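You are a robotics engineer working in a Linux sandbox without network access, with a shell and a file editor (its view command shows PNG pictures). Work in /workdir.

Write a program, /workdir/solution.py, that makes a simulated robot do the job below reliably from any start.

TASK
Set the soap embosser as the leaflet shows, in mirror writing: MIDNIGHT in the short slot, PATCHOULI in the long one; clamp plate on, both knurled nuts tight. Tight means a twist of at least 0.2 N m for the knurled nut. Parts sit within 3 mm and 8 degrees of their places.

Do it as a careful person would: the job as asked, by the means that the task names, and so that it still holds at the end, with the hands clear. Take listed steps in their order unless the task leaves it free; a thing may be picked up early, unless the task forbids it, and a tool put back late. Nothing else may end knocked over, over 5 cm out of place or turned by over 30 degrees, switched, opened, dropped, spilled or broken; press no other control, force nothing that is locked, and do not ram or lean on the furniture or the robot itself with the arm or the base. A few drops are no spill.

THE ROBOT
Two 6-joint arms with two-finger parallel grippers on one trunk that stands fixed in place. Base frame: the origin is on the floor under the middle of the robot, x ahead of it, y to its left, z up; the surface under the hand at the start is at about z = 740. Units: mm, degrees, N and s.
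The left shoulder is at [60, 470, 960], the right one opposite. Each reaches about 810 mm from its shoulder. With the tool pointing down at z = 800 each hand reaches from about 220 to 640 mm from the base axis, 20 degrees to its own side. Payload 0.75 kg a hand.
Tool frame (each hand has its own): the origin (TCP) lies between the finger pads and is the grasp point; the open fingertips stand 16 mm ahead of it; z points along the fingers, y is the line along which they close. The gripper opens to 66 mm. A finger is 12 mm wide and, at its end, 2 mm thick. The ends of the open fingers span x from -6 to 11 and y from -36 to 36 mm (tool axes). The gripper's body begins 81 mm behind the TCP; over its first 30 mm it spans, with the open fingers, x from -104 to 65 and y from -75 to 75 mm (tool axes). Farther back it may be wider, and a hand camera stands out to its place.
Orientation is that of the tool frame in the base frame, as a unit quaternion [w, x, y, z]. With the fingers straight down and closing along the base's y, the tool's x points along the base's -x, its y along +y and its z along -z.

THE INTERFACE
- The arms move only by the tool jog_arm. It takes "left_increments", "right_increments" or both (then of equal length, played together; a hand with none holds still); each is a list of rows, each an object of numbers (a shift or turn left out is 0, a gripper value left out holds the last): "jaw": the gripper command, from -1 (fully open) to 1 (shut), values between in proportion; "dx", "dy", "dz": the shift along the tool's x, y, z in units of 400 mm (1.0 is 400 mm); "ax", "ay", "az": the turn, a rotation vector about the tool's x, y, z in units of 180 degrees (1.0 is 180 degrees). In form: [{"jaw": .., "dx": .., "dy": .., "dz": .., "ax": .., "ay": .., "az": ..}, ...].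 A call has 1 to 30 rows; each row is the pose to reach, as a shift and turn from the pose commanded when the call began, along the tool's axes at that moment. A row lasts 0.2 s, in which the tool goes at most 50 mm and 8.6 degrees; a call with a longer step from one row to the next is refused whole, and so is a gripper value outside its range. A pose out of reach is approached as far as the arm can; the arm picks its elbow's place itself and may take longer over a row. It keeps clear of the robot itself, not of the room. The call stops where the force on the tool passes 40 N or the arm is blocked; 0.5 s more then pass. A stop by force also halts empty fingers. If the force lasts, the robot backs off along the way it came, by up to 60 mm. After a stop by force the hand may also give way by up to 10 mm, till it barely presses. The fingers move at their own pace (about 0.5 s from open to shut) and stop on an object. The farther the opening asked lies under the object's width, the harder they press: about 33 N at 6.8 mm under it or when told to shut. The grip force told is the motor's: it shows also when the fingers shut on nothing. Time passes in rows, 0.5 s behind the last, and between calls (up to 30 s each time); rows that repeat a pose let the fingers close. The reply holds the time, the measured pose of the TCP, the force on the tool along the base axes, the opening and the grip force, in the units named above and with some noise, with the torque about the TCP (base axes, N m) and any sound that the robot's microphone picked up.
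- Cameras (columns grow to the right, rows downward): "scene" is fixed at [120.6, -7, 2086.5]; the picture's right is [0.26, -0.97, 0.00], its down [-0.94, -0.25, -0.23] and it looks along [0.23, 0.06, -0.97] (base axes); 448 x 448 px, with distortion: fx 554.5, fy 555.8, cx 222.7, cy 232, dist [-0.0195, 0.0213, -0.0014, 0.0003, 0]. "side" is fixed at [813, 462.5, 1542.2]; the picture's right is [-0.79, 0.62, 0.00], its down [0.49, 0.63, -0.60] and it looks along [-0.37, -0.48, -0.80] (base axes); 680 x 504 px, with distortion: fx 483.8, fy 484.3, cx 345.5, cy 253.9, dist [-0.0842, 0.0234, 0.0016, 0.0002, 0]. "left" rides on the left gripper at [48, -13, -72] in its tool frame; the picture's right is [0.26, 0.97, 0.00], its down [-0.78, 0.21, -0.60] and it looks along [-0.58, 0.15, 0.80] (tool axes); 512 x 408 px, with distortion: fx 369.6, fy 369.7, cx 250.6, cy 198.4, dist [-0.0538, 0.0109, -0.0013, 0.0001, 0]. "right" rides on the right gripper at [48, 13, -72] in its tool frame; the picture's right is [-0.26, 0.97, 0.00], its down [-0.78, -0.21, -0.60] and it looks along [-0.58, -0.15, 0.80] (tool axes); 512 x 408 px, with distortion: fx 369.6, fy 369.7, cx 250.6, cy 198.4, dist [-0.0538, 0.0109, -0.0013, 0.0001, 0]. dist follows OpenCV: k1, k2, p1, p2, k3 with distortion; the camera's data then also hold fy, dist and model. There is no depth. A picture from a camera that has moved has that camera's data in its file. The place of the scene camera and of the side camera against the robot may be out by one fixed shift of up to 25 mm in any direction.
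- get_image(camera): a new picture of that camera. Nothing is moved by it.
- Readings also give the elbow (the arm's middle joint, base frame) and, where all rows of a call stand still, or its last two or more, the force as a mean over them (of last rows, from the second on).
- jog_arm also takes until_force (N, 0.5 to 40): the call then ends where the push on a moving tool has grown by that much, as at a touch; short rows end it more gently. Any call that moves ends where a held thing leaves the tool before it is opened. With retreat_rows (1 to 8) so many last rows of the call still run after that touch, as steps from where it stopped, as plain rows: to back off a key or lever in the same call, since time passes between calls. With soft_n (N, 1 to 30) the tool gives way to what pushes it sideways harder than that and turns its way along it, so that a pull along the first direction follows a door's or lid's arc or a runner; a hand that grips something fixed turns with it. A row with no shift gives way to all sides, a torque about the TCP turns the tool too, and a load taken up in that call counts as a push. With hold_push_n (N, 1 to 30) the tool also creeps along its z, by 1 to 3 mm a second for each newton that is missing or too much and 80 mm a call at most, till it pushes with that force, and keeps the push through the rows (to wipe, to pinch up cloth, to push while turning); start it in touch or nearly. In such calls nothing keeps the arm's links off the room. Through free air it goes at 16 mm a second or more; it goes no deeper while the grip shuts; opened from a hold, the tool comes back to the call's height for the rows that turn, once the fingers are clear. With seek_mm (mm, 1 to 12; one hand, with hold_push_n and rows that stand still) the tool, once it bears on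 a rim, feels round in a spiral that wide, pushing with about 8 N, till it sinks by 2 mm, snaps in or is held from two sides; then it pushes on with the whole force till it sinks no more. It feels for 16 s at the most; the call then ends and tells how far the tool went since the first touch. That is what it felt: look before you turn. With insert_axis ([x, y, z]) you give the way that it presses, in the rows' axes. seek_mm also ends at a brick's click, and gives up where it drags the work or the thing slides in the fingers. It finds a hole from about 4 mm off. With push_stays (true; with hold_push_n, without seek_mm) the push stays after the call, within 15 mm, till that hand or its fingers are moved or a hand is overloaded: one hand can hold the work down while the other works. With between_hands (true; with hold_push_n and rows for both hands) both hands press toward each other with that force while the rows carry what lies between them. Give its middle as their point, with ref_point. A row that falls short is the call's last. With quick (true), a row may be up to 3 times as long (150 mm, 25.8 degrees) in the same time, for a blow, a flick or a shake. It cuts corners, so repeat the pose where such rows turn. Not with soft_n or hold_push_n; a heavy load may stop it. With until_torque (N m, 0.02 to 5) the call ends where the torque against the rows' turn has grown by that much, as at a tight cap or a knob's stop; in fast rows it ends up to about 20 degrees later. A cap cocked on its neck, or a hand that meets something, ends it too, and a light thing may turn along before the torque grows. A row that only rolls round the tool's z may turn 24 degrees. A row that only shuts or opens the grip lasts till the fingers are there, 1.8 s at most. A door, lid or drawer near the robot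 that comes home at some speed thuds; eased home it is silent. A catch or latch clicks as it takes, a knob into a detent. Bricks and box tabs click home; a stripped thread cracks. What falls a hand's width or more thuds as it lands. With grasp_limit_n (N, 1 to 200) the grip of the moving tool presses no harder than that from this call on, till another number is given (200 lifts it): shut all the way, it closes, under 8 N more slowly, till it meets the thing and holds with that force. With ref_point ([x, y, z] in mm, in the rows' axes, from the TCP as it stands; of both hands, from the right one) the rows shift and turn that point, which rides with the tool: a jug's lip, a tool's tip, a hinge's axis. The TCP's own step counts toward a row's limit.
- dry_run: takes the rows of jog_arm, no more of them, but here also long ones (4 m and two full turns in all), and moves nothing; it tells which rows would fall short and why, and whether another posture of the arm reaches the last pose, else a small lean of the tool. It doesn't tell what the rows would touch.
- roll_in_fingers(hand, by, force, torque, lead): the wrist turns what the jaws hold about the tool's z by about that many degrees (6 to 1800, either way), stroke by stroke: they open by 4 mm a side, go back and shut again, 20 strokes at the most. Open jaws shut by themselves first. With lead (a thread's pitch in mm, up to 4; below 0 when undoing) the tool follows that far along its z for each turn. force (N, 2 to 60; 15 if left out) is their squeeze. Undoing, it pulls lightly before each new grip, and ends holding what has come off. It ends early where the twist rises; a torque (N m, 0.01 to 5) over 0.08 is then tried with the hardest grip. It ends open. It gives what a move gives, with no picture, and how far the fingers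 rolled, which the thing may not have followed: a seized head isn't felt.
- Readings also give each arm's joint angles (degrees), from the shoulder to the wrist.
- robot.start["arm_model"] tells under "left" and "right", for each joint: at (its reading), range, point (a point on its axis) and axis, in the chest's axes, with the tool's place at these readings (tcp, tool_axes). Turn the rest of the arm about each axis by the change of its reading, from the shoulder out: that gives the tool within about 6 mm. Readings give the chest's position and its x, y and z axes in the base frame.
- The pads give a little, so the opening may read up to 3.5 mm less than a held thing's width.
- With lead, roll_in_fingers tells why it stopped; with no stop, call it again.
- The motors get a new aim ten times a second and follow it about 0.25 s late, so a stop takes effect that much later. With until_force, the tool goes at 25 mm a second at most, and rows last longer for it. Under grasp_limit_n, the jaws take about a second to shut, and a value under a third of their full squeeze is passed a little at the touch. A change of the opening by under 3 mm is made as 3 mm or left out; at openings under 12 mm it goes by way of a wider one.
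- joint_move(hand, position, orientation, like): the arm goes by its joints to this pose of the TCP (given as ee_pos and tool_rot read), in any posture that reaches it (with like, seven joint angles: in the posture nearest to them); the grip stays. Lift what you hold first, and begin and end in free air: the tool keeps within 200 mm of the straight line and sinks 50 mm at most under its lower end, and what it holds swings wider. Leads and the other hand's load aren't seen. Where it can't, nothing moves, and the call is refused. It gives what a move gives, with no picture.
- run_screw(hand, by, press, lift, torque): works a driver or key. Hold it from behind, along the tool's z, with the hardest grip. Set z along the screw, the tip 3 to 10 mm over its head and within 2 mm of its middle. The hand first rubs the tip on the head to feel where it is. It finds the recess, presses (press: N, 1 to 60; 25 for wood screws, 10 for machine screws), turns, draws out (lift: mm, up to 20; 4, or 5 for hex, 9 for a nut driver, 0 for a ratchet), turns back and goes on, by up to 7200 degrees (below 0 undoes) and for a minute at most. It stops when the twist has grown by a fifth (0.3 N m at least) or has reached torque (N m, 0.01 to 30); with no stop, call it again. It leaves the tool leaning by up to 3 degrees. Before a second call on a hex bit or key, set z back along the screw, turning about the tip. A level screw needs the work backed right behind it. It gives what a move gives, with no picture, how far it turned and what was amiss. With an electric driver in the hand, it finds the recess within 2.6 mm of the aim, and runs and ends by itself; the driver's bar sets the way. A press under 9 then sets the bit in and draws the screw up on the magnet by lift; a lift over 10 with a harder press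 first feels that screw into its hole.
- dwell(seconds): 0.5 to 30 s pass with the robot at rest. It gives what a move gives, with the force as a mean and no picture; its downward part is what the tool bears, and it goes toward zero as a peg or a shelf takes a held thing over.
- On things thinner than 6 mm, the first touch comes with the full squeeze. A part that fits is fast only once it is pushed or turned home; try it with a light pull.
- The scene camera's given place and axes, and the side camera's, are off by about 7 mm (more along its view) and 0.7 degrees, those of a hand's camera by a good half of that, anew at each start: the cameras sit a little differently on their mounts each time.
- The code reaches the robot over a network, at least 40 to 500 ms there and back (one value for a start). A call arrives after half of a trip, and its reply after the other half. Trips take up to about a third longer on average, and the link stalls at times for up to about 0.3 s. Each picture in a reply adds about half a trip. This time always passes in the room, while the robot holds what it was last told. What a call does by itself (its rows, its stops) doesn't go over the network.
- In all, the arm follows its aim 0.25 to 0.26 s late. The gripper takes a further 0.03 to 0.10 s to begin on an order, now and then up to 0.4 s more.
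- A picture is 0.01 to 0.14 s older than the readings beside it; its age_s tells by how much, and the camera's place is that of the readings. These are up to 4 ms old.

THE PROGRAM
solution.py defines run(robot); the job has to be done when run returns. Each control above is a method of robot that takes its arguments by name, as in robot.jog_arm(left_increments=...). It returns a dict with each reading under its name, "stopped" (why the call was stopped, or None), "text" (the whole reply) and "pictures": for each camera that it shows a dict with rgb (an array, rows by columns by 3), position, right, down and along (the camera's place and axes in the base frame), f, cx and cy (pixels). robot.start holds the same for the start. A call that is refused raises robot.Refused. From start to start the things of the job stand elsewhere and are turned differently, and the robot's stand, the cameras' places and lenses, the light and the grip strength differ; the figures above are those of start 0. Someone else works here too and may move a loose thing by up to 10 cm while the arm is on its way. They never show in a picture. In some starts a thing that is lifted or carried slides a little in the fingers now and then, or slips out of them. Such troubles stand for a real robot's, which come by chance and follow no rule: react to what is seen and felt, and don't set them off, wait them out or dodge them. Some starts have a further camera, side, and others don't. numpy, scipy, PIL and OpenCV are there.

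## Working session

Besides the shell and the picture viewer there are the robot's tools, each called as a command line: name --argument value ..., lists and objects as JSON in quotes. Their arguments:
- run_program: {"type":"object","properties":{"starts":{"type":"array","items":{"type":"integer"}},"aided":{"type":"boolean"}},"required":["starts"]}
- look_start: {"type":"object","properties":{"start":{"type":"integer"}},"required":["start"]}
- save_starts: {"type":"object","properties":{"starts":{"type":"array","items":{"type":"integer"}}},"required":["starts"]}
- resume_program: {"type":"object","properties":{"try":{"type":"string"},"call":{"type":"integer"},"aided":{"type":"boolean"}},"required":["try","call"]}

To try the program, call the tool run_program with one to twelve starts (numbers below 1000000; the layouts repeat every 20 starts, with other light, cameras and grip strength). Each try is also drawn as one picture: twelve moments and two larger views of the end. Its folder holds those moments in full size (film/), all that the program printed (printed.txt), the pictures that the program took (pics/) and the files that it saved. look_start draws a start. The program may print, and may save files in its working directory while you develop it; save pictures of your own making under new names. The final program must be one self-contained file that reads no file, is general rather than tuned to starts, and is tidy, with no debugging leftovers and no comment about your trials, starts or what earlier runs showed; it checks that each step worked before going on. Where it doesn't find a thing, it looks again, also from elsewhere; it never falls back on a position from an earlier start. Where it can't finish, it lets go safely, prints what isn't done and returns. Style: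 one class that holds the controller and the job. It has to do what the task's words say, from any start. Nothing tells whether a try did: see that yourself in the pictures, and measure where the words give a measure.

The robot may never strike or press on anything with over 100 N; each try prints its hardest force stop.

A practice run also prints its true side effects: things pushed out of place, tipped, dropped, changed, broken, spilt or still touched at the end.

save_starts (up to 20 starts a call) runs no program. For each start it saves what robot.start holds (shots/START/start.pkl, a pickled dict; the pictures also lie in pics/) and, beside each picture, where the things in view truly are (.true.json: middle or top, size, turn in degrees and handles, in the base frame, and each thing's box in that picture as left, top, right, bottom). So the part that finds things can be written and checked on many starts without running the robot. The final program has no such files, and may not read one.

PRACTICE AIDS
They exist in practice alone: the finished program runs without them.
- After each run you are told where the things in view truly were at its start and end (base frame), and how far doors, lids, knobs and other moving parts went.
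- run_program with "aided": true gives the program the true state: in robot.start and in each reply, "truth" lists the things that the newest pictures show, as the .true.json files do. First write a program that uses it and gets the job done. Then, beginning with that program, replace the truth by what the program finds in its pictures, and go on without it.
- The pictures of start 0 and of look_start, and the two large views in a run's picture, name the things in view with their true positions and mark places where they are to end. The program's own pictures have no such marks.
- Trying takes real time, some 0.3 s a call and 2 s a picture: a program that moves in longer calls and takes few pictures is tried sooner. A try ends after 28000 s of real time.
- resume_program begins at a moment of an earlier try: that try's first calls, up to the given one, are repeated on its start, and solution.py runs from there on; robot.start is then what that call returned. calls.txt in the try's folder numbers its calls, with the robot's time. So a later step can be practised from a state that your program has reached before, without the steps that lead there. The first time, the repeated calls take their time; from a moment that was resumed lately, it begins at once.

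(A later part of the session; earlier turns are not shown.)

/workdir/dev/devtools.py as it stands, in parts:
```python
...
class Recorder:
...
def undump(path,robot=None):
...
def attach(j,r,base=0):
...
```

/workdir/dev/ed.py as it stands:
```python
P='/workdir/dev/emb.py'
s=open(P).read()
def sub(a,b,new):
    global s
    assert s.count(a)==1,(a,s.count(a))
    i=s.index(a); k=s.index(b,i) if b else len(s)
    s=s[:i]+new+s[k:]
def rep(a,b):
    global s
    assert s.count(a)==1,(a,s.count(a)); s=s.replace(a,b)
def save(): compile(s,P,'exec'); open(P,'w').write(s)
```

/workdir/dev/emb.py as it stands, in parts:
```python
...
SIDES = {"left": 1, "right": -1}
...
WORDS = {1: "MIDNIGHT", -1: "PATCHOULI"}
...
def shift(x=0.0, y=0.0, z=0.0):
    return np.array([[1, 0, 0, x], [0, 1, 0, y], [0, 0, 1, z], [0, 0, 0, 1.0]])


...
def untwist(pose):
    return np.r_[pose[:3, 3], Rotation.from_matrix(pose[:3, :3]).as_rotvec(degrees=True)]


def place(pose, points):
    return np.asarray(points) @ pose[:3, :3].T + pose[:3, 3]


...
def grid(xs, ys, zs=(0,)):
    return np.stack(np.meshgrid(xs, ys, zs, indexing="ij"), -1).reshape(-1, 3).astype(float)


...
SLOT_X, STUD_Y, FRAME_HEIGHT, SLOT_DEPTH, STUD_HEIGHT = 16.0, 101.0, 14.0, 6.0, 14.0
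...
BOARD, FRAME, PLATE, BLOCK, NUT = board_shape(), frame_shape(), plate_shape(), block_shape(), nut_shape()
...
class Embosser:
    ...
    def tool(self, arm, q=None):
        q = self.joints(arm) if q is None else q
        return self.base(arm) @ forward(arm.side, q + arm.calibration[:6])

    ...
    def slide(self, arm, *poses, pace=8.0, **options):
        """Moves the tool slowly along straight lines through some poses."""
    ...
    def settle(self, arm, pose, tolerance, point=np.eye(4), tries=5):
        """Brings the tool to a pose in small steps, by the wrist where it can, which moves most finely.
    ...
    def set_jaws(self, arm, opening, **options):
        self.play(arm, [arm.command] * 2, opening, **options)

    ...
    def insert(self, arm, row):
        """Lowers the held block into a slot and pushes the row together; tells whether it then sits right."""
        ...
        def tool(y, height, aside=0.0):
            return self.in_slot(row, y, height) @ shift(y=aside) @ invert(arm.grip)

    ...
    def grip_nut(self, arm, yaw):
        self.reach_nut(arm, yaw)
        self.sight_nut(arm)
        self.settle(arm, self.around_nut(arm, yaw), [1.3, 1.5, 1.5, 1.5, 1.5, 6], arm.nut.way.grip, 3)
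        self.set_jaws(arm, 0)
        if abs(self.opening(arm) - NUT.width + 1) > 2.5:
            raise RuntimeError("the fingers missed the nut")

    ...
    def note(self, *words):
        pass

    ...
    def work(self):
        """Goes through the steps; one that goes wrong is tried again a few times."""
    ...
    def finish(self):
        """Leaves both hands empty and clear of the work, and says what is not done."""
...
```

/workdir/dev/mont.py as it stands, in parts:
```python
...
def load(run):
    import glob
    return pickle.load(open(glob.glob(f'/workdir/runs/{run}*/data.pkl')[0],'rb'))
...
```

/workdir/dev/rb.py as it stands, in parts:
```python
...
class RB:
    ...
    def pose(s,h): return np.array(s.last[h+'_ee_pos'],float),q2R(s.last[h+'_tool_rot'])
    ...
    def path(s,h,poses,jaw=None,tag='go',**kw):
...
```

View /workdir/v/a.png

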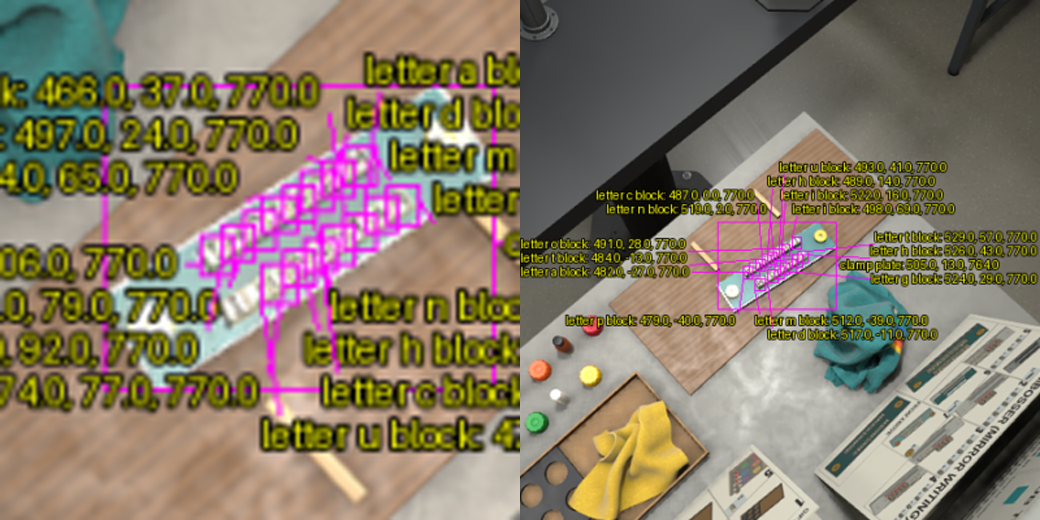

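```bash
cd /workdir; export OMP_NUM_THREADS=1; sed -n '/    def start_nut/,/    def around_nut/p;/    def play/,/    def lag/p;/    def slide/,/    def settle/p' dev/emb.py | grep -v '^$'; cat > t.py <<'E'
import sys; sys.path.insert(0,'dev')
from dv import *
for d in sorted(glob.glob('runs/027*')+glob.glob('runs/023*')):
    cks=sorted(int(f.split('_')[-1][:-4]) for f in glob.glob(d+'/ck_*.pkl')); js=[undump(d+'/ck_%d.pkl'%c) for c in cks]
    a=[j for j in js if j.loose][0]; b=[j for j in js if j.plate_on][0]; c=[j for j in js if j.arms['right'].nut][-1]
    print(d[5:],untwist(invert(a.frame.pose)@b.frame.pose)[[0,1,5]].round(1),[(c.arms[n].nut.seat-place(a.frame.pose,np.array([0,s*101.,0])))[:2].round(1) for n,s in SIDES.items() if c.arms[n].nut],cks[-2:])
E
python3 t.py 2>&1 | sed 's/array//g' | cut -c1-150
```

```text
    def play(self, arm, commands, opening=None, **options):
        """Sends joint commands as rows; tells whether they ran to their end."""
        arm.opening = arm.opening if opening is None else float(np.clip(opening, 0, FULL_OPENING))
        for first in range(0, len(commands), 30):
            back, rows = invert(forward(arm.side, arm.command)), []
            for q in commands[first:first + 30]:
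                step = untwist(back @ forward(arm.side, q)) / [400, 400, 400, 180, 180, 180]
                rows.append(dict(zip(("dx", "dy", "dz", "ax", "ay", "az"), step.tolist()),
                                 jaw=1 - 2 * arm.opening / FULL_OPENING))
            reply = self.call("jog_arm", **{arm.name + "_increments": rows}, **options)
            arm.command = q
            if reply["stopped"] or "short" in reply["text"]:
                arm.command, arm.in_step = self.joints(arm), False
                if arm.held and self.opening(arm) < arm.held.shape.width - 7:
                    raise RuntimeError("it slipped out of the fingers")
                return False
        return True
    def lag(self, arm, q, ways):
    def slide(self, arm, *poses, pace=8.0, **options):
        """Moves the tool slowly along straight lines through some poses."""
        waypoints, last = [], self.tool(arm)
        for pose in poses:
            way = untwist(invert(last) @ pose)
            count = 1 + int(np.linalg.norm(way) / 14)
            waypoints += [self.solve(arm, last @ twist(way * (i + 1) / count)) for i in range(count)]
            last = pose
        return self.drive(arm, np.clip(waypoints, JOINT_LOW - 1, JOINT_HIGH + 1), pace, **options)
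    def settle(self, arm, pose, tolerance, point=np.eye(4), tries=5):
    def start_nut(self, arm):
        """Puts a nut on a hand's stud and gives it its first turn."""
        self.clear(self.plate)
        way = self.turning_way(arm)
        self.note("way", arm.name, way.first, way.last, way.grip[0, 2])
        nut = self.fetch_nut(arm, way)
        if not any(self.lower_nut(arm, way) for _ in range(6)):
            raise RuntimeError("the nut did not go onto its stud")
        self.loose, self.rounds, arm.held = without(self.loose, nut), 0, None
        arm.nut = Record(shape=NUT, pose=self.on_stud(arm, 6), seat=self.on_stud(arm, 0)[:3, 3], way=way, twist=0.0)
        self.swing(arm, way.last, (0, 0, -1))
        self.set_jaws(arm, NUT.width + 12)
        self.swing(arm, way.first)
        for _ in range(2):
            self.stroke(arm)
        self.slide(arm, backed_off(self.tool(arm), 30))
    def around_nut(self, arm, yaw):
023_start14 [ 1.3  0.7 -0. ] [([-0.1, -1.2]), ([ 0.2, -0.4])] [1181, 1244]
023_start16 [ 0.3 -0.4  0. ] [([-0.2, -0. ]), ([0.3, 0.2])] [1343, 1410]
023_start17 [-2.6 -0.1  0.5] [([-2.2, -2.2]), ([-0.2, -0.8])] [1995, 2091]
023_start2 [ 3.  -2.9 -0.6] [([ 4.1, -0.6]), ([ 3. , -0.7])] [1259, 1325]
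023_start3 [-4.  -0.2  0.3] [([-4. , -0.6]), ([-2.6,  0.1])] [1216, 1283]
023_start9 [-2.2  1.4  0.1] [([-1.3,  0.5])] [1032, 1082]
027_start21 [-0.3 -0.7  0.2] [([-0.2, -0.5]), ([-1.1, -0.6])] [1293, 1342]
027_start29 [-1.3  1.1  0.3] [([-1.9,  1. ]), ([ 0.4, -0.4])] [1243, 1291]
027_start33 [ 0.8  0.9 -0.2] [([ 0.7, -2.7]), ([ 0.4, -0.3])] [1270, 1314]
027_start39 [-1.2 -0.3 -0.1] [([-1.2,  0.9]), ([0.1, 0.2])] [1195, 1244]
```

```bash
cd /workdir; export OMP_NUM_THREADS=1; cp dev/emb.py dev/emb_027.py; cat > e.py <<'E'
import sys; sys.path.insert(0,'dev')
from ed import rep,sub,save
rep('''    def grip_nut(self, arm, yaw):''','''    def grip_nut(self, arm, yaw, opening=0):''')
rep('''arm.nut.way.grip, 3)
        self.set_jaws(arm, 0)''','''arm.nut.way.grip, 3)
        self.set_jaws(arm, opening)''')
rep('''        nut, twists = arm.nut, []
        self.grip_nut(helper''','''        nut, twists, self.at_home = arm.nut, [], False
        self.grip_nut(helper''')
rep('''        self.rounds += 1
''','''        self.rounds += 1

    def draw_home(self):
        """Draws the frame back from where the twisting has shifted it: by its nuts, held too lightly to turn."""
        arms = list(self.arms.values())
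        goals = place(self.home, grid([0], [arm.side * STUD_Y for arm in arms]))
        if abs(goals - [arm.nut.seat for arm in arms])[:, :2].max() > 15:
            goals = np.array([arm.nut.seat for arm in arms])
        for _ in range(4):
            for arm in arms:
                self.grip_nut(arm, arm.nut.way.middle, NUT.width - 1.7)
            ways = (goals - [arm.nut.pose[:3, 3] for arm in arms]) * [1, 1, 0]
            self.note("home", ways[0], ways[1], *[self.readings[arm.name + "_grasp_force"] for arm in arms])
            if abs(ways[:, 0]).max() < 1.3 and abs(ways[:, 1].mean()) < 1.3:
                break
            starts = [self.tool(arm) for arm in arms]
            for share in np.linspace(0, 1, 2 + int(abs(ways).max() / 5))[1:]:
                for arm, start, way in zip(arms, starts, ways):
                    self.slide(arm, shift(*share * way) @ start, free=False)
            for arm, start, way in zip(arms, starts, ways):
                self.settle(arm, shift(*way) @ start, [0.8, 1.5, 1.5, 3, 3, 3], arm.nut.way.grip, 2)
                arm.nut.pose = shift(*way) @ arm.nut.pose
        for arm in arms:
            self.set_jaws(arm, NUT.width + 12)
        self.at_home = True
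''')
rep('''        self.board = self.frame = self.plate = self.battens = self.clutter = self.busy = None
        self.loose, self.rows, self.surveyed, self.plate_on = [], {row: [] for row in WORDS}, False, False
''','''        self.board = self.frame = self.plate = self.battens = self.home = self.clutter = self.busy = None
        self.loose, self.rows = [], {row: [] for row in WORDS}
        self.surveyed = self.plate_on = self.at_home = False
''')
rep('''        self.surveyed = True
''','''        self.surveyed, self.home = True, self.frame.pose
''')
rep('''self.screw_down, arm, helper
        return None''','''self.screw_down, arm, helper
        return None if self.at_home else ("putting the frame back in its place", self.draw_home)''')
sub('''        undone = [f"{word''','''        undone += ["the clamp plate"]''','''        undone = [f"{word} from its letter {len(self.rows[row]) + 1} on" for row, word in WORDS.items()
                  if len(self.rows[row]) < len(word)]
''')
save()
E
python3 e.py; cat > solution.py <<'E'
import sys; sys.path.insert(0,'/workdir/dev')
import emb, devtools, traceback
from emb import *
def run(robot):
    r=devtools.Recorder(robot); j=devtools.undump('/workdir/runs/027_start39/ck_1244.pkl',r); devtools.attach(j,r,1244)
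    j.home=devtools.undump('/workdir/runs/027_start39/ck_82.pkl').frame.pose
    try: j.work(); j.finish()
    except Exception: traceback.print_exc(file=sys.stdout,limit=-2)
    r.save()
E
ls runs/027_start39/ck_8?.pkl
```

```text
runs/027_start39/ck_82.pkl
```

resume_program --try "runs/027_start39" --call 1244

```text
start 39: the program ran to its end; ended at 2608 s after 133 calls; force stops 0; side effects: none; picture: runs/028_start39/film.png
truly, at the start (base frame, mm): clamp plate middle [392.0, 56.0, 762.0], turned -90.0 degrees; letter m block middle [477.0, -188.0, 762.0], turned 143.0 degrees; letter i block middle [319.0, 210.0, 754.0], turned 151.0 degrees; letter d block middle [506.0, 236.0, 762.0], turned 80.0 degrees; letter n block middle [535.0, -243.0, 747.0], turned 96.0 degrees; letter i block middle [450.0, 272.0, 762.0], turned -96.0 degrees; letter g block middle [381.0, 231.0, 762.0], turned 100.0 degrees; letter h block middle [601.0, 129.0, 749.0], turned 75.0 degrees; letter t block middle [557.0, 62.0, 762.0], turned -148.0 degrees; letter p block middle [403.0, -209.0, 762.0], turned 80.0 degrees; letter a block middle [592.0, 222.0, 754.0], turned -161.0 degrees; letter t block middle [299.0, -71.0, 747.0], turned -150.0 degrees; letter c block middle [535.0, 205.0, 762.0], turned 91.0 degrees; letter h block middle [592.0, 309.0, 754.0], turned 144.0 degrees; letter o block middle [338.0, 53.0, 762.0], turned -180.0 degrees; letter u block middle [592.0, -45.0, 754.0], turned -83.0 degrees
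truly, at the end (base frame, mm): clamp plate middle [502.0, 56.0, 764.0], turned -89.0 degrees; letter m block middle [518.0, 6.0, 770.0], turned -90.0 degrees; letter i block middle [518.0, 19.0, 770.0], turned 90.0 degrees; letter d block middle [518.0, 33.0, 770.0], turned -90.0 degrees; letter n block middle [518.0, 47.0, 770.0], turned 90.0 degrees; letter i block middle [518.0, 61.0, 770.0], turned 90.0 degrees; letter g block middle [518.0, 75.0, 770.0], turned -89.0 degrees; letter h block middle [486.0, 53.0, 770.0], turned -90.0 degrees; letter t block middle [517.0, 103.0, 770.0], turned -89.0 degrees; letter p block middle [486.0, -2.0, 770.0], turned -90.0 degrees; letter a block middle [486.0, 12.0, 770.0], turned -90.0 degrees; letter t block middle [486.0, 26.0, 770.0], turned -90.0 degrees; letter c block middle [486.0, 40.0, 770.0], turned -90.0 degrees; letter h block middle [518.0, 89.0, 770.0], turned 91.0 degrees; letter o block middle [486.0, 67.0, 770.0], turned -90.0 degrees; letter u block middle [486.0, 81.0, 770.0], turned -90.0 degrees
The embosser is set.
```

```bash
cd /workdir; export OMP_NUM_THREADS=1; grep " home " runs/028_start39/notes.txt | cut -c1-100; cat > t.py <<'E'
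import sys; sys.path.insert(0,'dev')
from dv import *
d=pickle.load(open('runs/028_start39/log.pkl','rb')); out={'left':[],'right':[]}
for l in d['log']:
    r=l['reply']
    if 'draw_home' in l['why'] and 'left_opening' in r:
        for n in out:
            if r[n+'_opening']<27:
                q=r[n+'_tool_rot']; z=Rotation.from_quat([*q[1:],q[0]]).as_matrix()[:,2]
                out[n].append((r[n+'_opening'],r[n+'_grasp_force'],100*np.dot(r[n+'_wrist_torque'],z)/z[2]))
for n,a in out.items(): a=np.array(a); print(n,len(a),a.min(0).round(1),a.max(0).round(1),a[:,2].round().astype(int).tolist())
E
python3 t.py | cut -c1-250
```

```text
1304 home [-3.7 -3.3 -0.0] [33.8 -6.0 -0.0] 8.20 8.30
1333 home [-3.1 -4.4 -0.0] [3.5 -2.5 -0.0] 10.20 8.20
1349 home [-1.7 -2.7 -0.0] [0.4 -0.8 -0.0] 10.50 8.80
1363 home [-0.8 -0.5 -0.0] [-1.3 1.1 -0.0] 8.00 8.60
left 49 [ 25.3   7.5 -12.5] [25.5 11.  12.1] [2, 2, 4, 1, -11, 1, 1, 7, 5, 10, 7, 5, 8, 9, 1, 3, -1, 2, 6, 4, 5, 3, 12, 8, 9, 7, 5, -2, 3, 2, 9, 4, 0, 0, 3, 2, 0, -13, -8, 8, 5, -8, -8, -11, -3, -9, -6, -2, -2]
right 50 [24.9  7.5 -4.9] [25.3  9.6 13.3] [-4, -5, -4, 0, 0, 5, 6, 3, 6, 11, 7, 9, 4, 10, 7, 7, 9, 10, 11, 11, 11, 13, 13, 13, 9, 8, 4, 6, -1, 2, 2, 6, 7, -1, 7, 4, -3, 7, 8, 7, 7, 6, 9, 10, -3, -4, 2, -2, 9, 3]
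```

```bash
cd /workdir; cp dev/wrap.py solution.py; cp dev/emb.py dev/emb_029.py; df -h /workdir | tail -1; du -sh runs | cut -f1
```

```text
/dev/vda        252G  6.3G   75G   8% /
4.6G
```

run_program --starts '[200,202,204,205,206,207,208,210,211,215]'

```text
start 200: the program ran to its end; ended at 2579 s after 1569 calls; force stops 0; side effects: none; picture: runs/029_start200/film.png
truly, at the start (base frame, mm): clamp plate middle [342.0, 56.0, 762.0], turned -90.0 degrees; letter m block middle [507.0, -141.0, 762.0], turned 26.0 degrees; letter i block middle [541.0, 303.0, 754.0], turned -77.0 degrees; letter d block middle [270.0, 303.0, 754.0], turned 142.0 degrees; letter n block middle [425.0, -196.0, 762.0], turned 125.0 degrees; letter i block middle [247.0, -46.0, 747.0], turned -50.0 degrees; letter g block middle [494.0, 295.0, 762.0], turned 34.0 degrees; letter h block middle [563.0, 15.0, 748.0], turned -94.0 degrees; letter t block middle [306.0, -90.0, 762.0], turned 90.0 degrees; letter p block middle [266.0, -138.0, 754.0], turned -13.0 degrees; letter a block middle [257.0, 229.0, 747.0], turned 11.0 degrees; letter t block middle [347.0, -186.0, 762.0], turned -122.0 degrees; letter c block middle [520.0, 221.0, 762.0], turned 178.0 degrees; letter h block middle [273.0, 109.0, 754.0], turned 174.0 degrees; letter o block middle [523.0, 68.0, 762.0], turned -72.0 degrees; letter u block middle [268.0, 25.0, 754.0], turned -18.0 degrees
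truly, at the end (base frame, mm): clamp plate middle [454.0, 56.0, 764.0], turned -90.0 degrees; letter m block middle [469.0, 6.0, 770.0], turned -90.0 degrees; letter i block middle [469.0, 20.0, 770.0], turned -90.0 degrees; letter d block middle [469.0, 35.0, 770.0], turned -90.0 degrees; letter n block middle [469.0, 48.0, 770.0], turned -90.0 degrees; letter i block middle [438.0, 111.0, 770.0], turned 90.0 degrees; letter g block middle [470.0, 76.0, 770.0], turned -90.0 degrees; letter h block middle [437.0, 55.0, 770.0], turned -90.0 degrees; letter t block middle [437.0, 27.0, 770.0], turned -90.0 degrees; letter p block middle [437.0, -1.0, 770.0], turned -90.0 degrees; letter a block middle [437.0, 13.0, 770.0], turned -90.0 degrees; letter t block middle [470.0, 104.0, 770.0], turned -90.0 degrees; letter c block middle [437.0, 41.0, 770.0], turned -90.0 degrees; letter h block middle [470.0, 90.0, 770.0], turned -90.0 degrees; letter o block middle [437.0, 69.0, 770.0], turned -90.0 degrees; letter u block middle [438.0, 83.0, 770.0], turned -90.0 degrees
Trouble with tightening the right nut: the nut is not on its stud.
The embosser is set.

start 202: the program ran to its end; ended at 3072 s after 1710 calls; force stops 0; side effects: none; picture: runs/029_start202/film.png
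truly, at the start (base frame, mm): clamp plate middle [342.0, 156.0, 762.0], turned -90.0 degrees; letter m block middle [554.0, 130.0, 747.0], turned -61.0 degrees; letter i block middle [299.0, 319.0, 762.0], turned -7.0 degrees; letter d block middle [519.0, 339.0, 762.0], turned 125.0 degrees; letter n block middle [451.0, -87.0, 762.0], turned -85.0 degrees; letter i block middle [431.0, 308.0, 762.0], turned -66.0 degrees; letter g block middle [267.0, 207.0, 754.0], turned 146.0 degrees; letter h block middle [336.0, 427.0, 762.0], turned 128.0 degrees; letter t block middle [329.0, 3.0, 762.0], turned -102.0 degrees; letter p block middle [325.0, -106.0, 762.0], turned -80.0 degrees; letter a block middle [544.0, 168.0, 747.0], turned -168.0 degrees; letter t block middle [509.0, 40.0, 762.0], turned -107.0 degrees; letter c block middle [543.0, 188.0, 747.0], turned -22.0 degrees; letter h block middle [346.0, 328.0, 762.0], turned 38.0 degrees; letter o block middle [542.0, -13.0, 754.0], turned 114.0 degrees; letter u block middle [266.0, 41.0, 754.0], turned 48.0 degrees
truly, at the end (base frame, mm): clamp plate middle [453.0, 157.0, 764.0], turned -90.0 degrees; letter m block middle [469.0, 108.0, 770.0], turned -91.0 degrees; letter i block middle [469.0, 164.0, 770.0], turned -90.0 degrees; letter d block middle [469.0, 136.0, 770.0], turned -91.0 degrees; letter n block middle [469.0, 150.0, 770.0], turned -90.0 degrees; letter i block middle [468.0, 122.0, 770.0], turned -90.0 degrees; letter g block middle [469.0, 177.0, 770.0], turned -91.0 degrees; letter h block middle [437.0, 156.0, 770.0], turned -90.0 degrees; letter t block middle [469.0, 205.0, 770.0], turned -90.0 degrees; letter p block middle [437.0, 101.0, 770.0], turned -90.0 degrees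; letter a block middle [437.0, 115.0, 770.0], turned -90.0 degrees; letter t block middle [436.0, 128.0, 770.0], turned -90.0 degrees; letter c block middle [436.0, 142.0, 770.0], turned -90.0 degrees; letter h block middle [469.0, 192.0, 770.0], turned -90.0 degrees; letter o block middle [437.0, 170.0, 770.0], turned 90.0 degrees; letter u block middle [437.0, 184.0, 770.0], turned -90.0 degrees
Trouble with letter 2 of PATCHOULI: it is not where it should be.
Trouble with letter 4 of PATCHOULI: the fingers did not close on it.
Trouble with letter 4 of PATCHOULI: the fingers did not close on it.
Trouble with letter 4 of PATCHOULI: no block with that letter was found.
Trouble with tightening the right nut: the nut is not on its stud.
The embosser is set.

start 204: the program ran to its end; ended at 2539 s after 1487 calls; force stops 0; side effects: none; picture: runs/029_start204/film.png
truly, at the start (base frame, mm): clamp plate middle [342.0, -44.0, 762.0], turned -90.0 degrees; letter m block middle [465.0, -194.0, 762.0], turned 94.0 degrees; letter i block middle [550.0, 147.0, 747.0], turned 18.0 degrees; letter d block middle [264.0, 114.0, 754.0], turned -180.0 degrees; letter n block middle [543.0, -69.0, 754.0], turned 15.0 degrees; letter i block middle [518.0, 58.0, 762.0], turned -138.0 degrees; letter g block middle [456.0, 101.0, 762.0], turned -104.0 degrees; letter h block middle [245.0, -23.0, 747.0], turned 156.0 degrees; letter t block middle [339.0, -303.0, 762.0], turned 78.0 degrees; letter p block middle [478.0, -346.0, 747.0], turned -121.0 degrees; letter a block middle [562.0, 195.0, 748.0], turned 103.0 degrees; letter t block middle [489.0, -229.0, 762.0], turned 4.0 degrees; letter c block middle [285.0, 38.0, 762.0], turned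 -105.0 degrees; letter h block middle [444.0, 235.0, 762.0], turned -84.0 degrees; letter o block middle [266.0, -189.0, 754.0], turned -99.0 degrees; letter u block middle [559.0, -317.0, 748.0], turned -99.0 degrees
truly, at the end (base frame, mm): clamp plate middle [450.0, -44.0, 764.0], turned -90.0 degrees; letter m block middle [467.0, -93.0, 770.0], turned -89.0 degrees; letter i block middle [434.0, 11.0, 770.0], turned -89.0 degrees; letter d block middle [467.0, -65.0, 770.0], turned -90.0 degrees; letter n block middle [466.0, -51.0, 770.0], turned -90.0 degrees; letter i block middle [467.0, -79.0, 770.0], turned -90.0 degrees; letter g block middle [467.0, -23.0, 770.0], turned -90.0 degrees; letter h block middle [435.0, -45.0, 770.0], turned 90.0 degrees; letter t block middle [466.0, 4.0, 770.0], turned -90.0 degrees; letter p block middle [435.0, -101.0, 770.0], turned -90.0 degrees; letter a block middle [435.0, -87.0, 770.0], turned -90.0 degrees; letter t block middle [435.0, -73.0, 770.0], turned -90.0 degrees; letter c block middle [434.0, -59.0, 770.0], turned -90.0 degrees; letter h block middle [466.0, -9.0, 770.0], turned 90.0 degrees; letter o block middle [435.0, -31.0, 770.0], turned 90.0 degrees; letter u block middle [434.0, -17.0, 770.0], turned -90.0 degrees
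Trouble with letter 1 of PATCHOULI: the fingers did not close on it.
The embosser is set.

start 205: the program ran to its end; ended at 2127 s after 1294 calls; force stops 0; side effects: none; picture: runs/029_start205/film.png
truly, at the start (base frame, mm): clamp plate middle [342.0, 6.0, 762.0], turned -90.0 degrees; letter m block middle [452.0, -168.0, 762.0], turned -71.0 degrees; letter i block middle [519.0, -16.0, 762.0], turned 98.0 degrees; letter d block middle [567.0, -115.0, 748.0], turned -100.0 degrees; letter n block middle [364.0, -306.0, 747.0], turned -102.0 degrees; letter i block middle [269.0, 225.0, 754.0], turned -165.0 degrees; letter g block middle [265.0, 89.0, 754.0], turned -25.0 degrees; letter h block middle [326.0, 245.0, 762.0], turned 136.0 degrees; letter t block middle [295.0, 148.0, 762.0], turned -113.0 degrees; letter p block middle [519.0, 17.0, 762.0], turned 62.0 degrees; letter a block middle [558.0, 169.0, 747.0], turned 132.0 degrees; letter t block middle [497.0, -286.0, 754.0], turned -113.0 degrees; letter c block middle [516.0, 89.0, 762.0], turned -115.0 degrees; letter h block middle [360.0, 158.0, 762.0], turned -22.0 degrees; letter o block middle [500.0, -187.0, 762.0], turned -175.0 degrees; letter u block middle [303.0, -155.0, 762.0], turned 166.0 degrees
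truly, at the end (base frame, mm): clamp plate middle [453.0, 6.0, 764.0], turned -90.0 degrees; letter m block middle [469.0, -43.0, 770.0], turned -90.0 degrees; letter i block middle [469.0, -29.0, 770.0], turned 90.0 degrees; letter d block middle [469.0, -15.0, 770.0], turned -90.0 degrees; letter n block middle [469.0, -1.0, 770.0], turned -90.0 degrees; letter i block middle [469.0, 13.0, 770.0], turned -90.0 degrees; letter g block middle [469.0, 27.0, 770.0], turned -90.0 degrees; letter h block middle [437.0, 6.0, 770.0], turned 90.0 degrees; letter t block middle [469.0, 55.0, 770.0], turned -90.0 degrees; letter p block middle [437.0, -50.0, 770.0], turned -90.0 degrees; letter a block middle [437.0, -36.0, 770.0], turned -90.0 degrees; letter t block middle [437.0, -22.0, 770.0], turned -91.0 degrees; letter c block middle [437.0, -8.0, 770.0], turned -91.0 degrees; letter h block middle [469.0, 40.0, 770.0], turned -90.0 degrees; letter o block middle [437.0, 20.0, 770.0], turned -90.0 degrees; letter u block middle [437.0, 33.0, 770.0], turned -90.0 degrees
The embosser is set.

start 206: the program ran to its end; ended at 2439 s after 1097 calls; force stops 0; side effects: none; picture: runs/029_start206/film.png
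truly, at the start (base frame, mm): clamp plate middle [342.0, 106.0, 762.0], turned -90.0 degrees; letter m block middle [245.0, -104.0, 747.0], turned 142.0 degrees; letter i block middle [250.0, 340.0, 748.0], turned 107.0 degrees; letter d block middle [516.0, 278.0, 762.0], turned 115.0 degrees; letter n block middle [285.0, 72.0, 762.0], turned -143.0 degrees; letter i block middle [394.0, 282.0, 762.0], turned -37.0 degrees; letter g block middle [387.0, 341.0, 762.0], turned -67.0 degrees; letter h block middle [341.0, 379.0, 762.0], turned -124.0 degrees; letter t block middle [346.0, 273.0, 762.0], turned 90.0 degrees; letter p block middle [512.0, 139.0, 762.0], turned 123.0 degrees; letter a block middle [537.0, 390.0, 754.0], turned 85.0 degrees; letter t block middle [379.0, -207.0, 747.0], turned 137.0 degrees; letter c block middle [432.0, 285.0, 762.0], turned 126.0 degrees; letter h block middle [538.0, 356.0, 754.0], turned -174.0 degrees; letter o block middle [264.0, -148.0, 754.0], turned 159.0 degrees; letter u block middle [420.0, -154.0, 762.0], turned -38.0 degrees
truly, at the end (base frame, mm): clamp plate middle [342.0, 106.0, 762.0], turned -90.0 degrees; letter m block middle [468.0, 54.0, 770.0], turned -90.0 degrees; letter i block middle [339.0, -58.0, 762.0], turned -21.0 degrees; letter d block middle [468.0, 82.0, 770.0], turned -90.0 degrees; letter n block middle [468.0, 96.0, 770.0], turned -90.0 degrees; letter i block middle [468.0, 110.0, 770.0], turned -90.0 degrees; letter g block middle [468.0, 123.0, 770.0], turned -90.0 degrees; letter h block middle [436.0, 102.0, 770.0], turned -90.0 degrees; letter t block middle [468.0, 152.0, 770.0], turned -91.0 degrees; letter p block middle [436.0, 47.0, 770.0], turned -90.0 degrees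; letter a block middle [436.0, 61.0, 770.0], turned -90.0 degrees; letter t block middle [436.0, 75.0, 770.0], turned -90.0 degrees; letter c block middle [436.0, 89.0, 770.0], turned -90.0 degrees; letter h block middle [468.0, 137.0, 770.0], turned 90.0 degrees; letter o block middle [436.0, 116.0, 770.0], turned 90.0 degrees; letter u block middle [436.0, 130.0, 770.0], turned -89.0 degrees
Trouble with letter 9 of PATCHOULI: it is not where it should be.
Trouble with letter 9 of PATCHOULI: no block with that letter was found.
Trouble with letter 9 of PATCHOULI: no block with that letter was found.
Trouble with letter 9 of PATCHOULI: no block with that letter was found.
Trouble with letter 9 of PATCHOULI: no block with that letter was found.
Trouble with letter 9 of PATCHOULI: no block with that letter was found.
Trouble with letter 9 of PATCHOULI: no block with that letter was found.
Trouble with letter 9 of PATCHOULI: no block with that letter was found.
Not done: PATCHOULI from its letter 9 on, the clamp plate, the left nut, the right nut, tightening the nuts.

start 207: the program ran to its end; ended at 2799 s after 1524 calls; force stops 0; side effects: none; picture: runs/029_start207/film.png
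truly, at the start (base frame, mm): clamp plate middle [342.0, 6.0, 762.0], turned -90.0 degrees; letter m block middle [512.0, -64.0, 762.0], turned -180.0 degrees; letter i block middle [519.0, 121.0, 762.0], turned -44.0 degrees; letter d block middle [268.0, 122.0, 754.0], turned -135.0 degrees; letter n block middle [264.0, 26.0, 748.0], turned 94.0 degrees; letter i block middle [393.0, 236.0, 762.0], turned -139.0 degrees; letter g block middle [512.0, 45.0, 762.0], turned 109.0 degrees; letter h block middle [540.0, -174.0, 754.0], turned -82.0 degrees; letter t block middle [322.0, -221.0, 762.0], turned 31.0 degrees; letter p block middle [541.0, -112.0, 754.0], turned -116.0 degrees; letter a block middle [558.0, 274.0, 747.0], turned 57.0 degrees; letter t block middle [387.0, -229.0, 762.0], turned -14.0 degrees; letter c block middle [385.0, 161.0, 762.0], turned 26.0 degrees; letter h block middle [477.0, 242.0, 762.0], turned 28.0 degrees; letter o block middle [260.0, -31.0, 747.0], turned -131.0 degrees; letter u block middle [435.0, -189.0, 762.0], turned 92.0 degrees
truly, at the end (base frame, mm): clamp plate middle [451.0, 8.0, 764.0], turned -90.0 degrees; letter m block middle [466.0, -42.0, 770.0], turned -90.0 degrees; letter i block middle [467.0, -28.0, 770.0], turned -90.0 degrees; letter d block middle [467.0, -13.0, 770.0], turned -90.0 degrees; letter n block middle [467.0, 1.0, 770.0], turned 90.0 degrees; letter i block middle [467.0, 15.0, 770.0], turned 90.0 degrees; letter g block middle [467.0, 29.0, 770.0], turned -90.0 degrees; letter h block middle [435.0, 8.0, 770.0], turned -90.0 degrees; letter t block middle [467.0, 57.0, 770.0], turned -90.0 degrees; letter p block middle [435.0, -48.0, 770.0], turned -90.0 degrees; letter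 a block middle [434.0, -34.0, 770.0], turned -90.0 degrees; letter t block middle [435.0, -20.0, 770.0], turned -90.0 degrees; letter c block middle [435.0, -6.0, 770.0], turned -90.0 degrees; letter h block middle [467.0, 43.0, 770.0], turned -90.0 degrees; letter o block middle [435.0, 22.0, 770.0], turned 90.0 degrees; letter u block middle [435.0, 36.0, 770.0], turned -90.0 degrees
Trouble with putting on the left nut: it is not where it should be.
Trouble with tightening the right nut: the fingers missed the nut.
The embosser is set.

start 208: the program ran to its end; ended at 2345 s after 1381 calls; force stops 0; side effects: none; picture: runs/029_start208/film.png
truly, at the start (base frame, mm): clamp plate middle [342.0, 56.0, 762.0], turned -90.0 degrees; letter m block middle [432.0, -242.0, 747.0], turned 114.0 degrees; letter i block middle [256.0, 301.0, 747.0], turned -105.0 degrees; letter d block middle [265.0, 167.0, 754.0], turned 94.0 degrees; letter n block middle [328.0, -200.0, 762.0], turned -5.0 degrees; letter i block middle [268.0, 242.0, 754.0], turned -24.0 degrees; letter g block middle [547.0, 119.0, 749.0], turned -98.0 degrees; letter h block middle [507.0, -68.0, 762.0], turned 174.0 degrees; letter t block middle [266.0, -178.0, 754.0], turned 34.0 degrees; letter p block middle [324.0, -102.0, 762.0], turned 153.0 degrees; letter a block middle [553.0, 163.0, 749.0], turned -6.0 degrees; letter t block middle [257.0, 98.0, 747.0], turned -33.0 degrees; letter c block middle [368.0, 231.0, 762.0], turned 100.0 degrees; letter h block middle [476.0, 248.0, 762.0], turned -177.0 degrees; letter o block middle [255.0, -39.0, 747.0], turned -146.0 degrees; letter u block middle [388.0, -254.0, 747.0], turned -34.0 degrees
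truly, at the end (base frame, mm): clamp plate middle [453.0, 53.0, 764.0], turned -90.0 degrees; letter m block middle [469.0, 6.0, 770.0], turned -90.0 degrees; letter i block middle [468.0, 20.0, 770.0], turned 90.0 degrees; letter d block middle [468.0, 34.0, 770.0], turned -90.0 degrees; letter n block middle [469.0, 48.0, 770.0], turned -90.0 degrees; letter i block middle [437.0, 111.0, 770.0], turned 90.0 degrees; letter g block middle [469.0, 75.0, 770.0], turned -90.0 degrees; letter h block middle [469.0, 89.0, 770.0], turned 90.0 degrees; letter t block middle [437.0, 27.0, 770.0], turned -90.0 degrees; letter p block middle [437.0, 0.0, 770.0], turned -90.0 degrees; letter a block middle [437.0, 14.0, 770.0], turned -90.0 degrees; letter t block middle [469.0, 103.0, 770.0], turned -90.0 degrees; letter c block middle [437.0, 41.0, 770.0], turned -91.0 degrees; letter h block middle [437.0, 55.0, 770.0], turned 90.0 degrees; letter o block middle [437.0, 69.0, 770.0], turned 89.0 degrees; letter u block middle [437.0, 83.0, 770.0], turned -91.0 degrees
The embosser is set.

start 210: the program ran to its end; ended at 2318 s after 1248 calls; force stops 0; side effects: none; picture: runs/029_start210/film.png
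truly, at the start (base frame, mm): clamp plate middle [342.0, 6.0, 762.0], turned -90.0 degrees; letter m block middle [348.0, -194.0, 762.0], turned 89.0 degrees; letter i block middle [474.0, 211.0, 762.0], turned 116.0 degrees; letter d block middle [396.0, 27.0, 762.0], turned 25.0 degrees; letter n block middle [541.0, -251.0, 754.0], turned 154.0 degrees; letter i block middle [331.0, 160.0, 762.0], turned -114.0 degrees; letter g block middle [257.0, 250.0, 747.0], turned 17.0 degrees; letter h block middle [536.0, 136.0, 754.0], turned -88.0 degrees; letter t block middle [514.0, 101.0, 762.0], turned 170.0 degrees; letter p block middle [541.0, -114.0, 754.0], turned 89.0 degrees; letter a block middle [537.0, 205.0, 754.0], turned 14.0 degrees; letter t block middle [442.0, -205.0, 762.0], turned -71.0 degrees; letter c block middle [347.0, 261.0, 762.0], turned -107.0 degrees; letter h block middle [539.0, -18.0, 754.0], turned 166.0 degrees; letter o block middle [446.0, -287.0, 754.0], turned 95.0 degrees; letter u block middle [287.0, -223.0, 762.0], turned -131.0 degrees
truly, at the end (base frame, mm): clamp plate middle [452.0, 7.0, 764.0], turned -90.0 degrees; letter m block middle [468.0, -42.0, 770.0], turned -90.0 degrees; letter i block middle [436.0, 64.0, 770.0], turned -90.0 degrees; letter d block middle [468.0, -14.0, 770.0], turned -90.0 degrees; letter n block middle [468.0, 0.0, 770.0], turned 90.0 degrees; letter i block middle [468.0, -28.0, 770.0], turned 90.0 degrees; letter g block middle [468.0, 28.0, 770.0], turned -90.0 degrees; letter h block middle [436.0, 8.0, 770.0], turned -90.0 degrees; letter t block middle [468.0, 56.0, 770.0], turned -90.0 degrees; letter p block middle [436.0, -49.0, 770.0], turned -90.0 degrees; letter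 a block middle [436.0, -35.0, 770.0], turned -90.0 degrees; letter t block middle [436.0, -21.0, 770.0], turned -90.0 degrees; letter c block middle [436.0, -6.0, 770.0], turned -90.0 degrees; letter h block middle [468.0, 42.0, 770.0], turned 90.0 degrees; letter o block middle [436.0, 22.0, 770.0], turned 90.0 degrees; letter u block middle [436.0, 36.0, 770.0], turned -90.0 degrees
The embosser is set.

start 211: the program ran to its end; ended at 2580 s after 1501 calls; force stops 0; side effects: none; picture: runs/029_start211/film.png
truly, at the start (base frame, mm): clamp plate middle [442.0, 56.0, 762.0], turned -90.0 degrees; letter m block middle [356.0, -153.0, 747.0], turned -129.0 degrees; letter i block middle [394.0, 240.0, 762.0], turned -34.0 degrees; letter d block middle [607.0, 272.0, 762.0], turned 127.0 degrees; letter n block middle [641.0, 114.0, 747.0], turned 6.0 degrees; letter i block middle [429.0, 254.0, 762.0], turned 155.0 degrees; letter g block middle [482.0, 258.0, 762.0], turned -67.0 degrees; letter h block middle [611.0, 166.0, 762.0], turned 81.0 degrees; letter t block middle [363.0, 161.0, 754.0], turned 152.0 degrees; letter p block middle [620.0, -104.0, 762.0], turned 80.0 degrees; letter a block middle [597.0, 200.0, 762.0], turned 68.0 degrees; letter t block middle [614.0, 73.0, 762.0], turned 98.0 degrees; letter c block middle [437.0, 213.0, 762.0], turned -178.0 degrees; letter h block middle [416.0, 321.0, 762.0], turned 7.0 degrees; letter o block middle [620.0, 41.0, 762.0], turned -100.0 degrees; letter u block middle [439.0, -128.0, 762.0], turned 91.0 degrees
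truly, at the end (base frame, mm): clamp plate middle [551.0, 56.0, 764.0], turned -90.0 degrees; letter m block middle [568.0, 8.0, 770.0], turned -90.0 degrees; letter i block middle [567.0, 22.0, 770.0], turned 90.0 degrees; letter d block middle [567.0, 36.0, 770.0], turned -90.0 degrees; letter n block middle [567.0, 49.0, 770.0], turned -90.0 degrees; letter i block middle [567.0, 63.0, 770.0], turned 90.0 degrees; letter g block middle [567.0, 77.0, 770.0], turned -90.0 degrees; letter h block middle [567.0, 91.0, 770.0], turned -90.0 degrees; letter t block middle [535.0, 27.0, 770.0], turned -90.0 degrees; letter p block middle [536.0, 0.0, 770.0], turned -90.0 degrees; letter a block middle [536.0, 14.0, 770.0], turned -90.0 degrees; letter t block middle [567.0, 105.0, 770.0], turned -90.0 degrees; letter c block middle [535.0, 41.0, 770.0], turned -90.0 degrees; letter h block middle [535.0, 55.0, 770.0], turned -90.0 degrees; letter o block middle [535.0, 69.0, 770.0], turned 90.0 degrees; letter u block middle [535.0, 83.0, 770.0], turned -90.0 degrees
Trouble with letter 9 of PATCHOULI: it is not where it should be.
The embosser is set.

start 215: the program ran to its end; ended at 2842 s after 1385 calls; force stops 0; side effects: none; picture: runs/029_start215/film.png
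truly, at the start (base frame, mm): clamp plate middle [342.0, 156.0, 762.0], turned -90.0 degrees; letter m block middle [301.0, -84.0, 762.0], turned 142.0 degrees; letter i block middle [410.0, 307.0, 762.0], turned 104.0 degrees; letter d block middle [286.0, 365.0, 762.0], turned -116.0 degrees; letter n block middle [476.0, -112.0, 762.0], turned 166.0 degrees; letter i block middle [298.0, 297.0, 762.0], turned -9.0 degrees; letter g block middle [252.0, 240.0, 748.0], turned -90.0 degrees; letter h block middle [540.0, 430.0, 754.0], turned 117.0 degrees; letter t block middle [475.0, 4.0, 762.0], turned 100.0 degrees; letter p block middle [247.0, 9.0, 747.0], turned 18.0 degrees; letter a block middle [363.0, 319.0, 762.0], turned -23.0 degrees; letter t block middle [563.0, 23.0, 747.0], turned -3.0 degrees; letter c block middle [553.0, 86.0, 747.0], turned 38.0 degrees; letter h block middle [515.0, 121.0, 762.0], turned -125.0 degrees; letter o block middle [508.0, 222.0, 762.0], turned -92.0 degrees; letter u block middle [355.0, -83.0, 762.0], turned -16.0 degrees
truly, at the end (base frame, mm): clamp plate middle [453.0, 156.0, 764.0], turned -90.0 degrees; letter m block middle [469.0, 107.0, 770.0], turned -90.0 degrees; letter i block middle [470.0, 120.0, 770.0], turned -90.0 degrees; letter d block middle [469.0, 134.0, 770.0], turned -90.0 degrees; letter n block middle [469.0, 148.0, 770.0], turned -90.0 degrees; letter i block middle [469.0, 162.0, 770.0], turned 90.0 degrees; letter g block middle [469.0, 176.0, 770.0], turned -90.0 degrees; letter h block middle [438.0, 156.0, 770.0], turned -90.0 degrees; letter t block middle [469.0, 204.0, 770.0], turned -90.0 degrees; letter p block middle [437.0, 101.0, 770.0], turned -90.0 degrees;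 letter a block middle [437.0, 114.0, 770.0], turned -90.0 degrees; letter t block middle [437.0, 128.0, 770.0], turned -90.0 degrees; letter c block middle [438.0, 142.0, 770.0], turned -90.0 degrees; letter h block middle [469.0, 190.0, 770.0], turned 90.0 degrees; letter o block middle [437.0, 170.0, 770.0], turned -90.0 degrees; letter u block middle [437.0, 184.0, 770.0], turned -90.0 degrees
The embosser is set.
```

```bash
cd /workdir; export OMP_NUM_THREADS=1; awk '/letter 9 of PATCH/{f=1} f' runs/029_start206/notes.txt | grep -v hemmed | head -36 | cut -c1-120; sed -n '/    def spots/,/    def viewpoint/p;/    def survey/,/    def refind/p' dev/emb.py | grep -v '^$'
```

```text
590 CHECK letter 9 of PATCHOULI
590 plan I None False left -45 6.34 True
592 confirm 0.47 62 None [-0.5 0.3 3.1 -0.0 0.2 0.5]
594 at [0.1 0.1 0.3 -0.1 -0.0 -0.1]
597 grip 12.90 0.22 41 [-0.3 0.1 -0.3 -0.1 0.5 0.1]
597 slid 0.31 [2.9 0.3 -2.7 -0.0 0.6 -0.0]
599 grip 12.90 0.23 39 [-0.3 0.0 -0.4 -0.0 -0.0 0.0]
599 slid 0.30 [3.9 0.1 -4.2 -0.1 0.7 0.0]
606 confirm 0.74 41 None [-0.1 0.7 -0.1 -0.1 0.2 -0.2]
611 plan I None False left 45 4.62 True
614 confirm 0.38 55 None [-0.2 -3.6 2.4 -11.6 0.4 -0.2]
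614 TROUBLE it is not where it should be
614 CHECK trouble
667 sits M 0.72 104 0.96 0.96 0.30 [-0.0 -0.5 0.3 0.2 0.1 0.0]
667 sits I 0.70 168 0.91 0.91 -0.67 [0.0 0.1 0.4 -0.0 0.3 0.4]
667 sits D 0.64 143 0.89 0.89 -0.35 [0.0 -0.2 0.3 0.2 -0.4 0.1]
667 sits N 0.60 174 0.90 0.90 -1.85 [-0.0 -0.5 0.5 0.5 0.3 -0.2]
667 sits I 0.71 144 0.86 0.86 -1.65 [0.0 -0.0 0.2 -0.1 0.3 -0.3]
667 sits G 0.70 143 0.80 0.80 -1.64 [0.0 0.1 0.3 -0.1 0.2 -0.7]
667 sits H 0.71 179 0.86 0.86 -1.77 [0.0 0.4 0.4 0.2 -0.6 -0.3]
667 sits T 0.78 205 0.92 0.92 -0.37 [0.0 0.2 0.5 -0.0 0.2 -1.0]
667 sits P 0.69 98 0.96 0.96 -0.18 [-0.0 0.3 0.5 -0.0 0.2 0.1]
667 sits A 0.65 123 0.92 0.92 -0.55 [-0.0 0.3 0.3 -0.8 0.6 -0.2]
667 sits T 0.65 183 0.92 0.92 -0.62 [0.0 -0.1 0.2 -0.6 -0.7 0.1]
667 sits C 0.60 203 0.92 0.92 -1.88 [-0.0 0.4 0.2 -0.5 -0.1 -0.2]
667 sits H 0.63 227 0.91 0.91 -1.99 [0.0 -0.3 0.2 -0.2 -0.3 0.5]
667 sits O 0.67 222 0.91 0.91 -1.85 [-0.0 0.3 0.3 -0.5 0.1 0.6]
667 sits U 0.71 170 0.91 0.91 -1.70 [0.0 0.5 0.4 -0.5 -0.6 0.3]
667 sits L 0.77 192 0.87 0.87 0.18 [0.0 -0.3 0.5 -0.2 -0.0 -0.3]
676 found nut E nut
676 CHECK letter 9 of PATCHOULI
676 TROUBLE no block with that letter was found
676 CHECK trouble
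731 sits M 0.70 172 0.83 0.83 0.37 [-0.0 -0.4 0.2 0.3 -0.8 0.6]
731 sits I 0.69 169 0.95 0.95 -0.06 [0.0 0.0 0.1 0.2 0.1 0.5]
731 sits D 0.65 175 0.92 0.92 -0.36 [0.0 -0.3 0.5 0.1 0.1 -0.2]
    def spots(self, views):
        """Places where something stands out from the board or the table."""
        local = grid(np.arange(-280, 301, 2), np.arange(-430, 411, 2)).reshape(291, -1, 3)
        points = place(self.board.pose, local)
        points[..., 2] = self.floor(points) + 8
        likely = (abs(local[..., :2] - [10, -10]) <= [190, 320]).all(-1)
        for point in self.lost:
            likely |= np.linalg.norm(points - point, axis=-1) < 130
        total, count = np.zeros(points.shape[:2] + (2,)), np.full(points.shape[:2], 0.5)
        for view in views:
            light = np.log(cv2.GaussianBlur(view.image[..., 2], (0, 0), 1.5) + 8)
            bright = cv2.morphologyEx(light, cv2.MORPH_TOPHAT, np.ones((41, 41), np.uint8))
            beige = (view.yellow - 0.85 * view.red).clip(0, 0.15) + 0.3 * bright.clip(0, 0.4)
            cues = np.dstack([beige * (view.red > -0.06), view.yellow > 0.5]).astype(np.float32)
            pixels = project(view, points)
            seen = sample(view.free, pixels) * (np.linalg.norm(points - view.camera[:3, 3], axis=-1) < 420)
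            total += sample(cues, pixels) * seen[..., None]
            count += seen
        beige, brass = np.moveaxis(total / count[..., None], -1, 0)
        found = []
        for shape, cue, size, least in ((NUT, brass, 4, 0.1), (BLOCK, beige, 2.2, 0.01)):
            peaks = cv2.GaussianBlur(cue, (0, 0), size) - cv2.GaussianBlur(cue, (0, 0), 3 * size)
            where = (peaks == ndimage.maximum_filter(peaks, 7)) & (peaks > least) & likely
            found += [(shape, point) for point in points[where]]
        return found
    def viewpoint(self, target, wish, arms, span=165):
    def survey(self, views):
        """Finds all loose blocks and nuts: those known before, the others, then those that touch others."""
        before, self.loose = self.loose, []
        for thing in before:
            seeing = self.views_of(thing.pose[:3, 3], views)
            found = judge(fit(thing.shape, thing.pose, seeing, [2, 2, 1, 3, 3, 6], (4, 3, 2),
                              [self.frame, self.plate] + self.fitted() + without(before, thing)), seeing)
            if found.merit > 0.55 and self.has_room(found):
                self.loose.append(found)
        for thing in self.fitted() + self.loose:
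            self.explain(thing, views)
        for second_round in (False, True):
            finds = []
            for shape, point in self.spots(views):
                seeing = self.views_of(point, views)
                near = any(distance(point, thing) < 25 for thing in self.loose)
                probes = [Record(shape=shape, pose=shift(*point + offset)) for offset in grid((-6, 0, 6), (-6, 0, 6))]
                if near == second_round and seeing and max(tint(probe, seeing) for probe in probes) > 0.3:
                    finds.append(self.find_at(shape, point, views, self.obstacles()))
            for found in sorted(finds, key=lambda found: -found.merit):
                if found.merit < 0.27 or not self.has_room(found):
                    continue
                if any(apart(found.pose, thing.pose) < 45 for thing in self.loose):
                    found = self.find_at(found.shape, found.pose[:3, 3], views, self.obstacles(), 6)
                if 0.27 < found.merit < 0.5 or len(self.views_of(found.pose[:3, 3], views)) < 2:
                    found = self.inspect(found, views)
                if found.merit > 0.42 and self.has_room(found):
                    self.loose.append(found)
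                    self.explain(found, views)
    @staticmethod
    def explain(thing, views):
        for view in views:
            blank_out(view, [place(thing.pose, body) for body in thing.shape.bodies], 0)
    def has_room(self, thing):
        core = place(thing.pose, thing.shape.core)
        return all(distance(core, other).min() > 2 for other in without(self.obstacles(), self.board, thing))
    def refind(self, thing, view, reach=6, pose=None):
```

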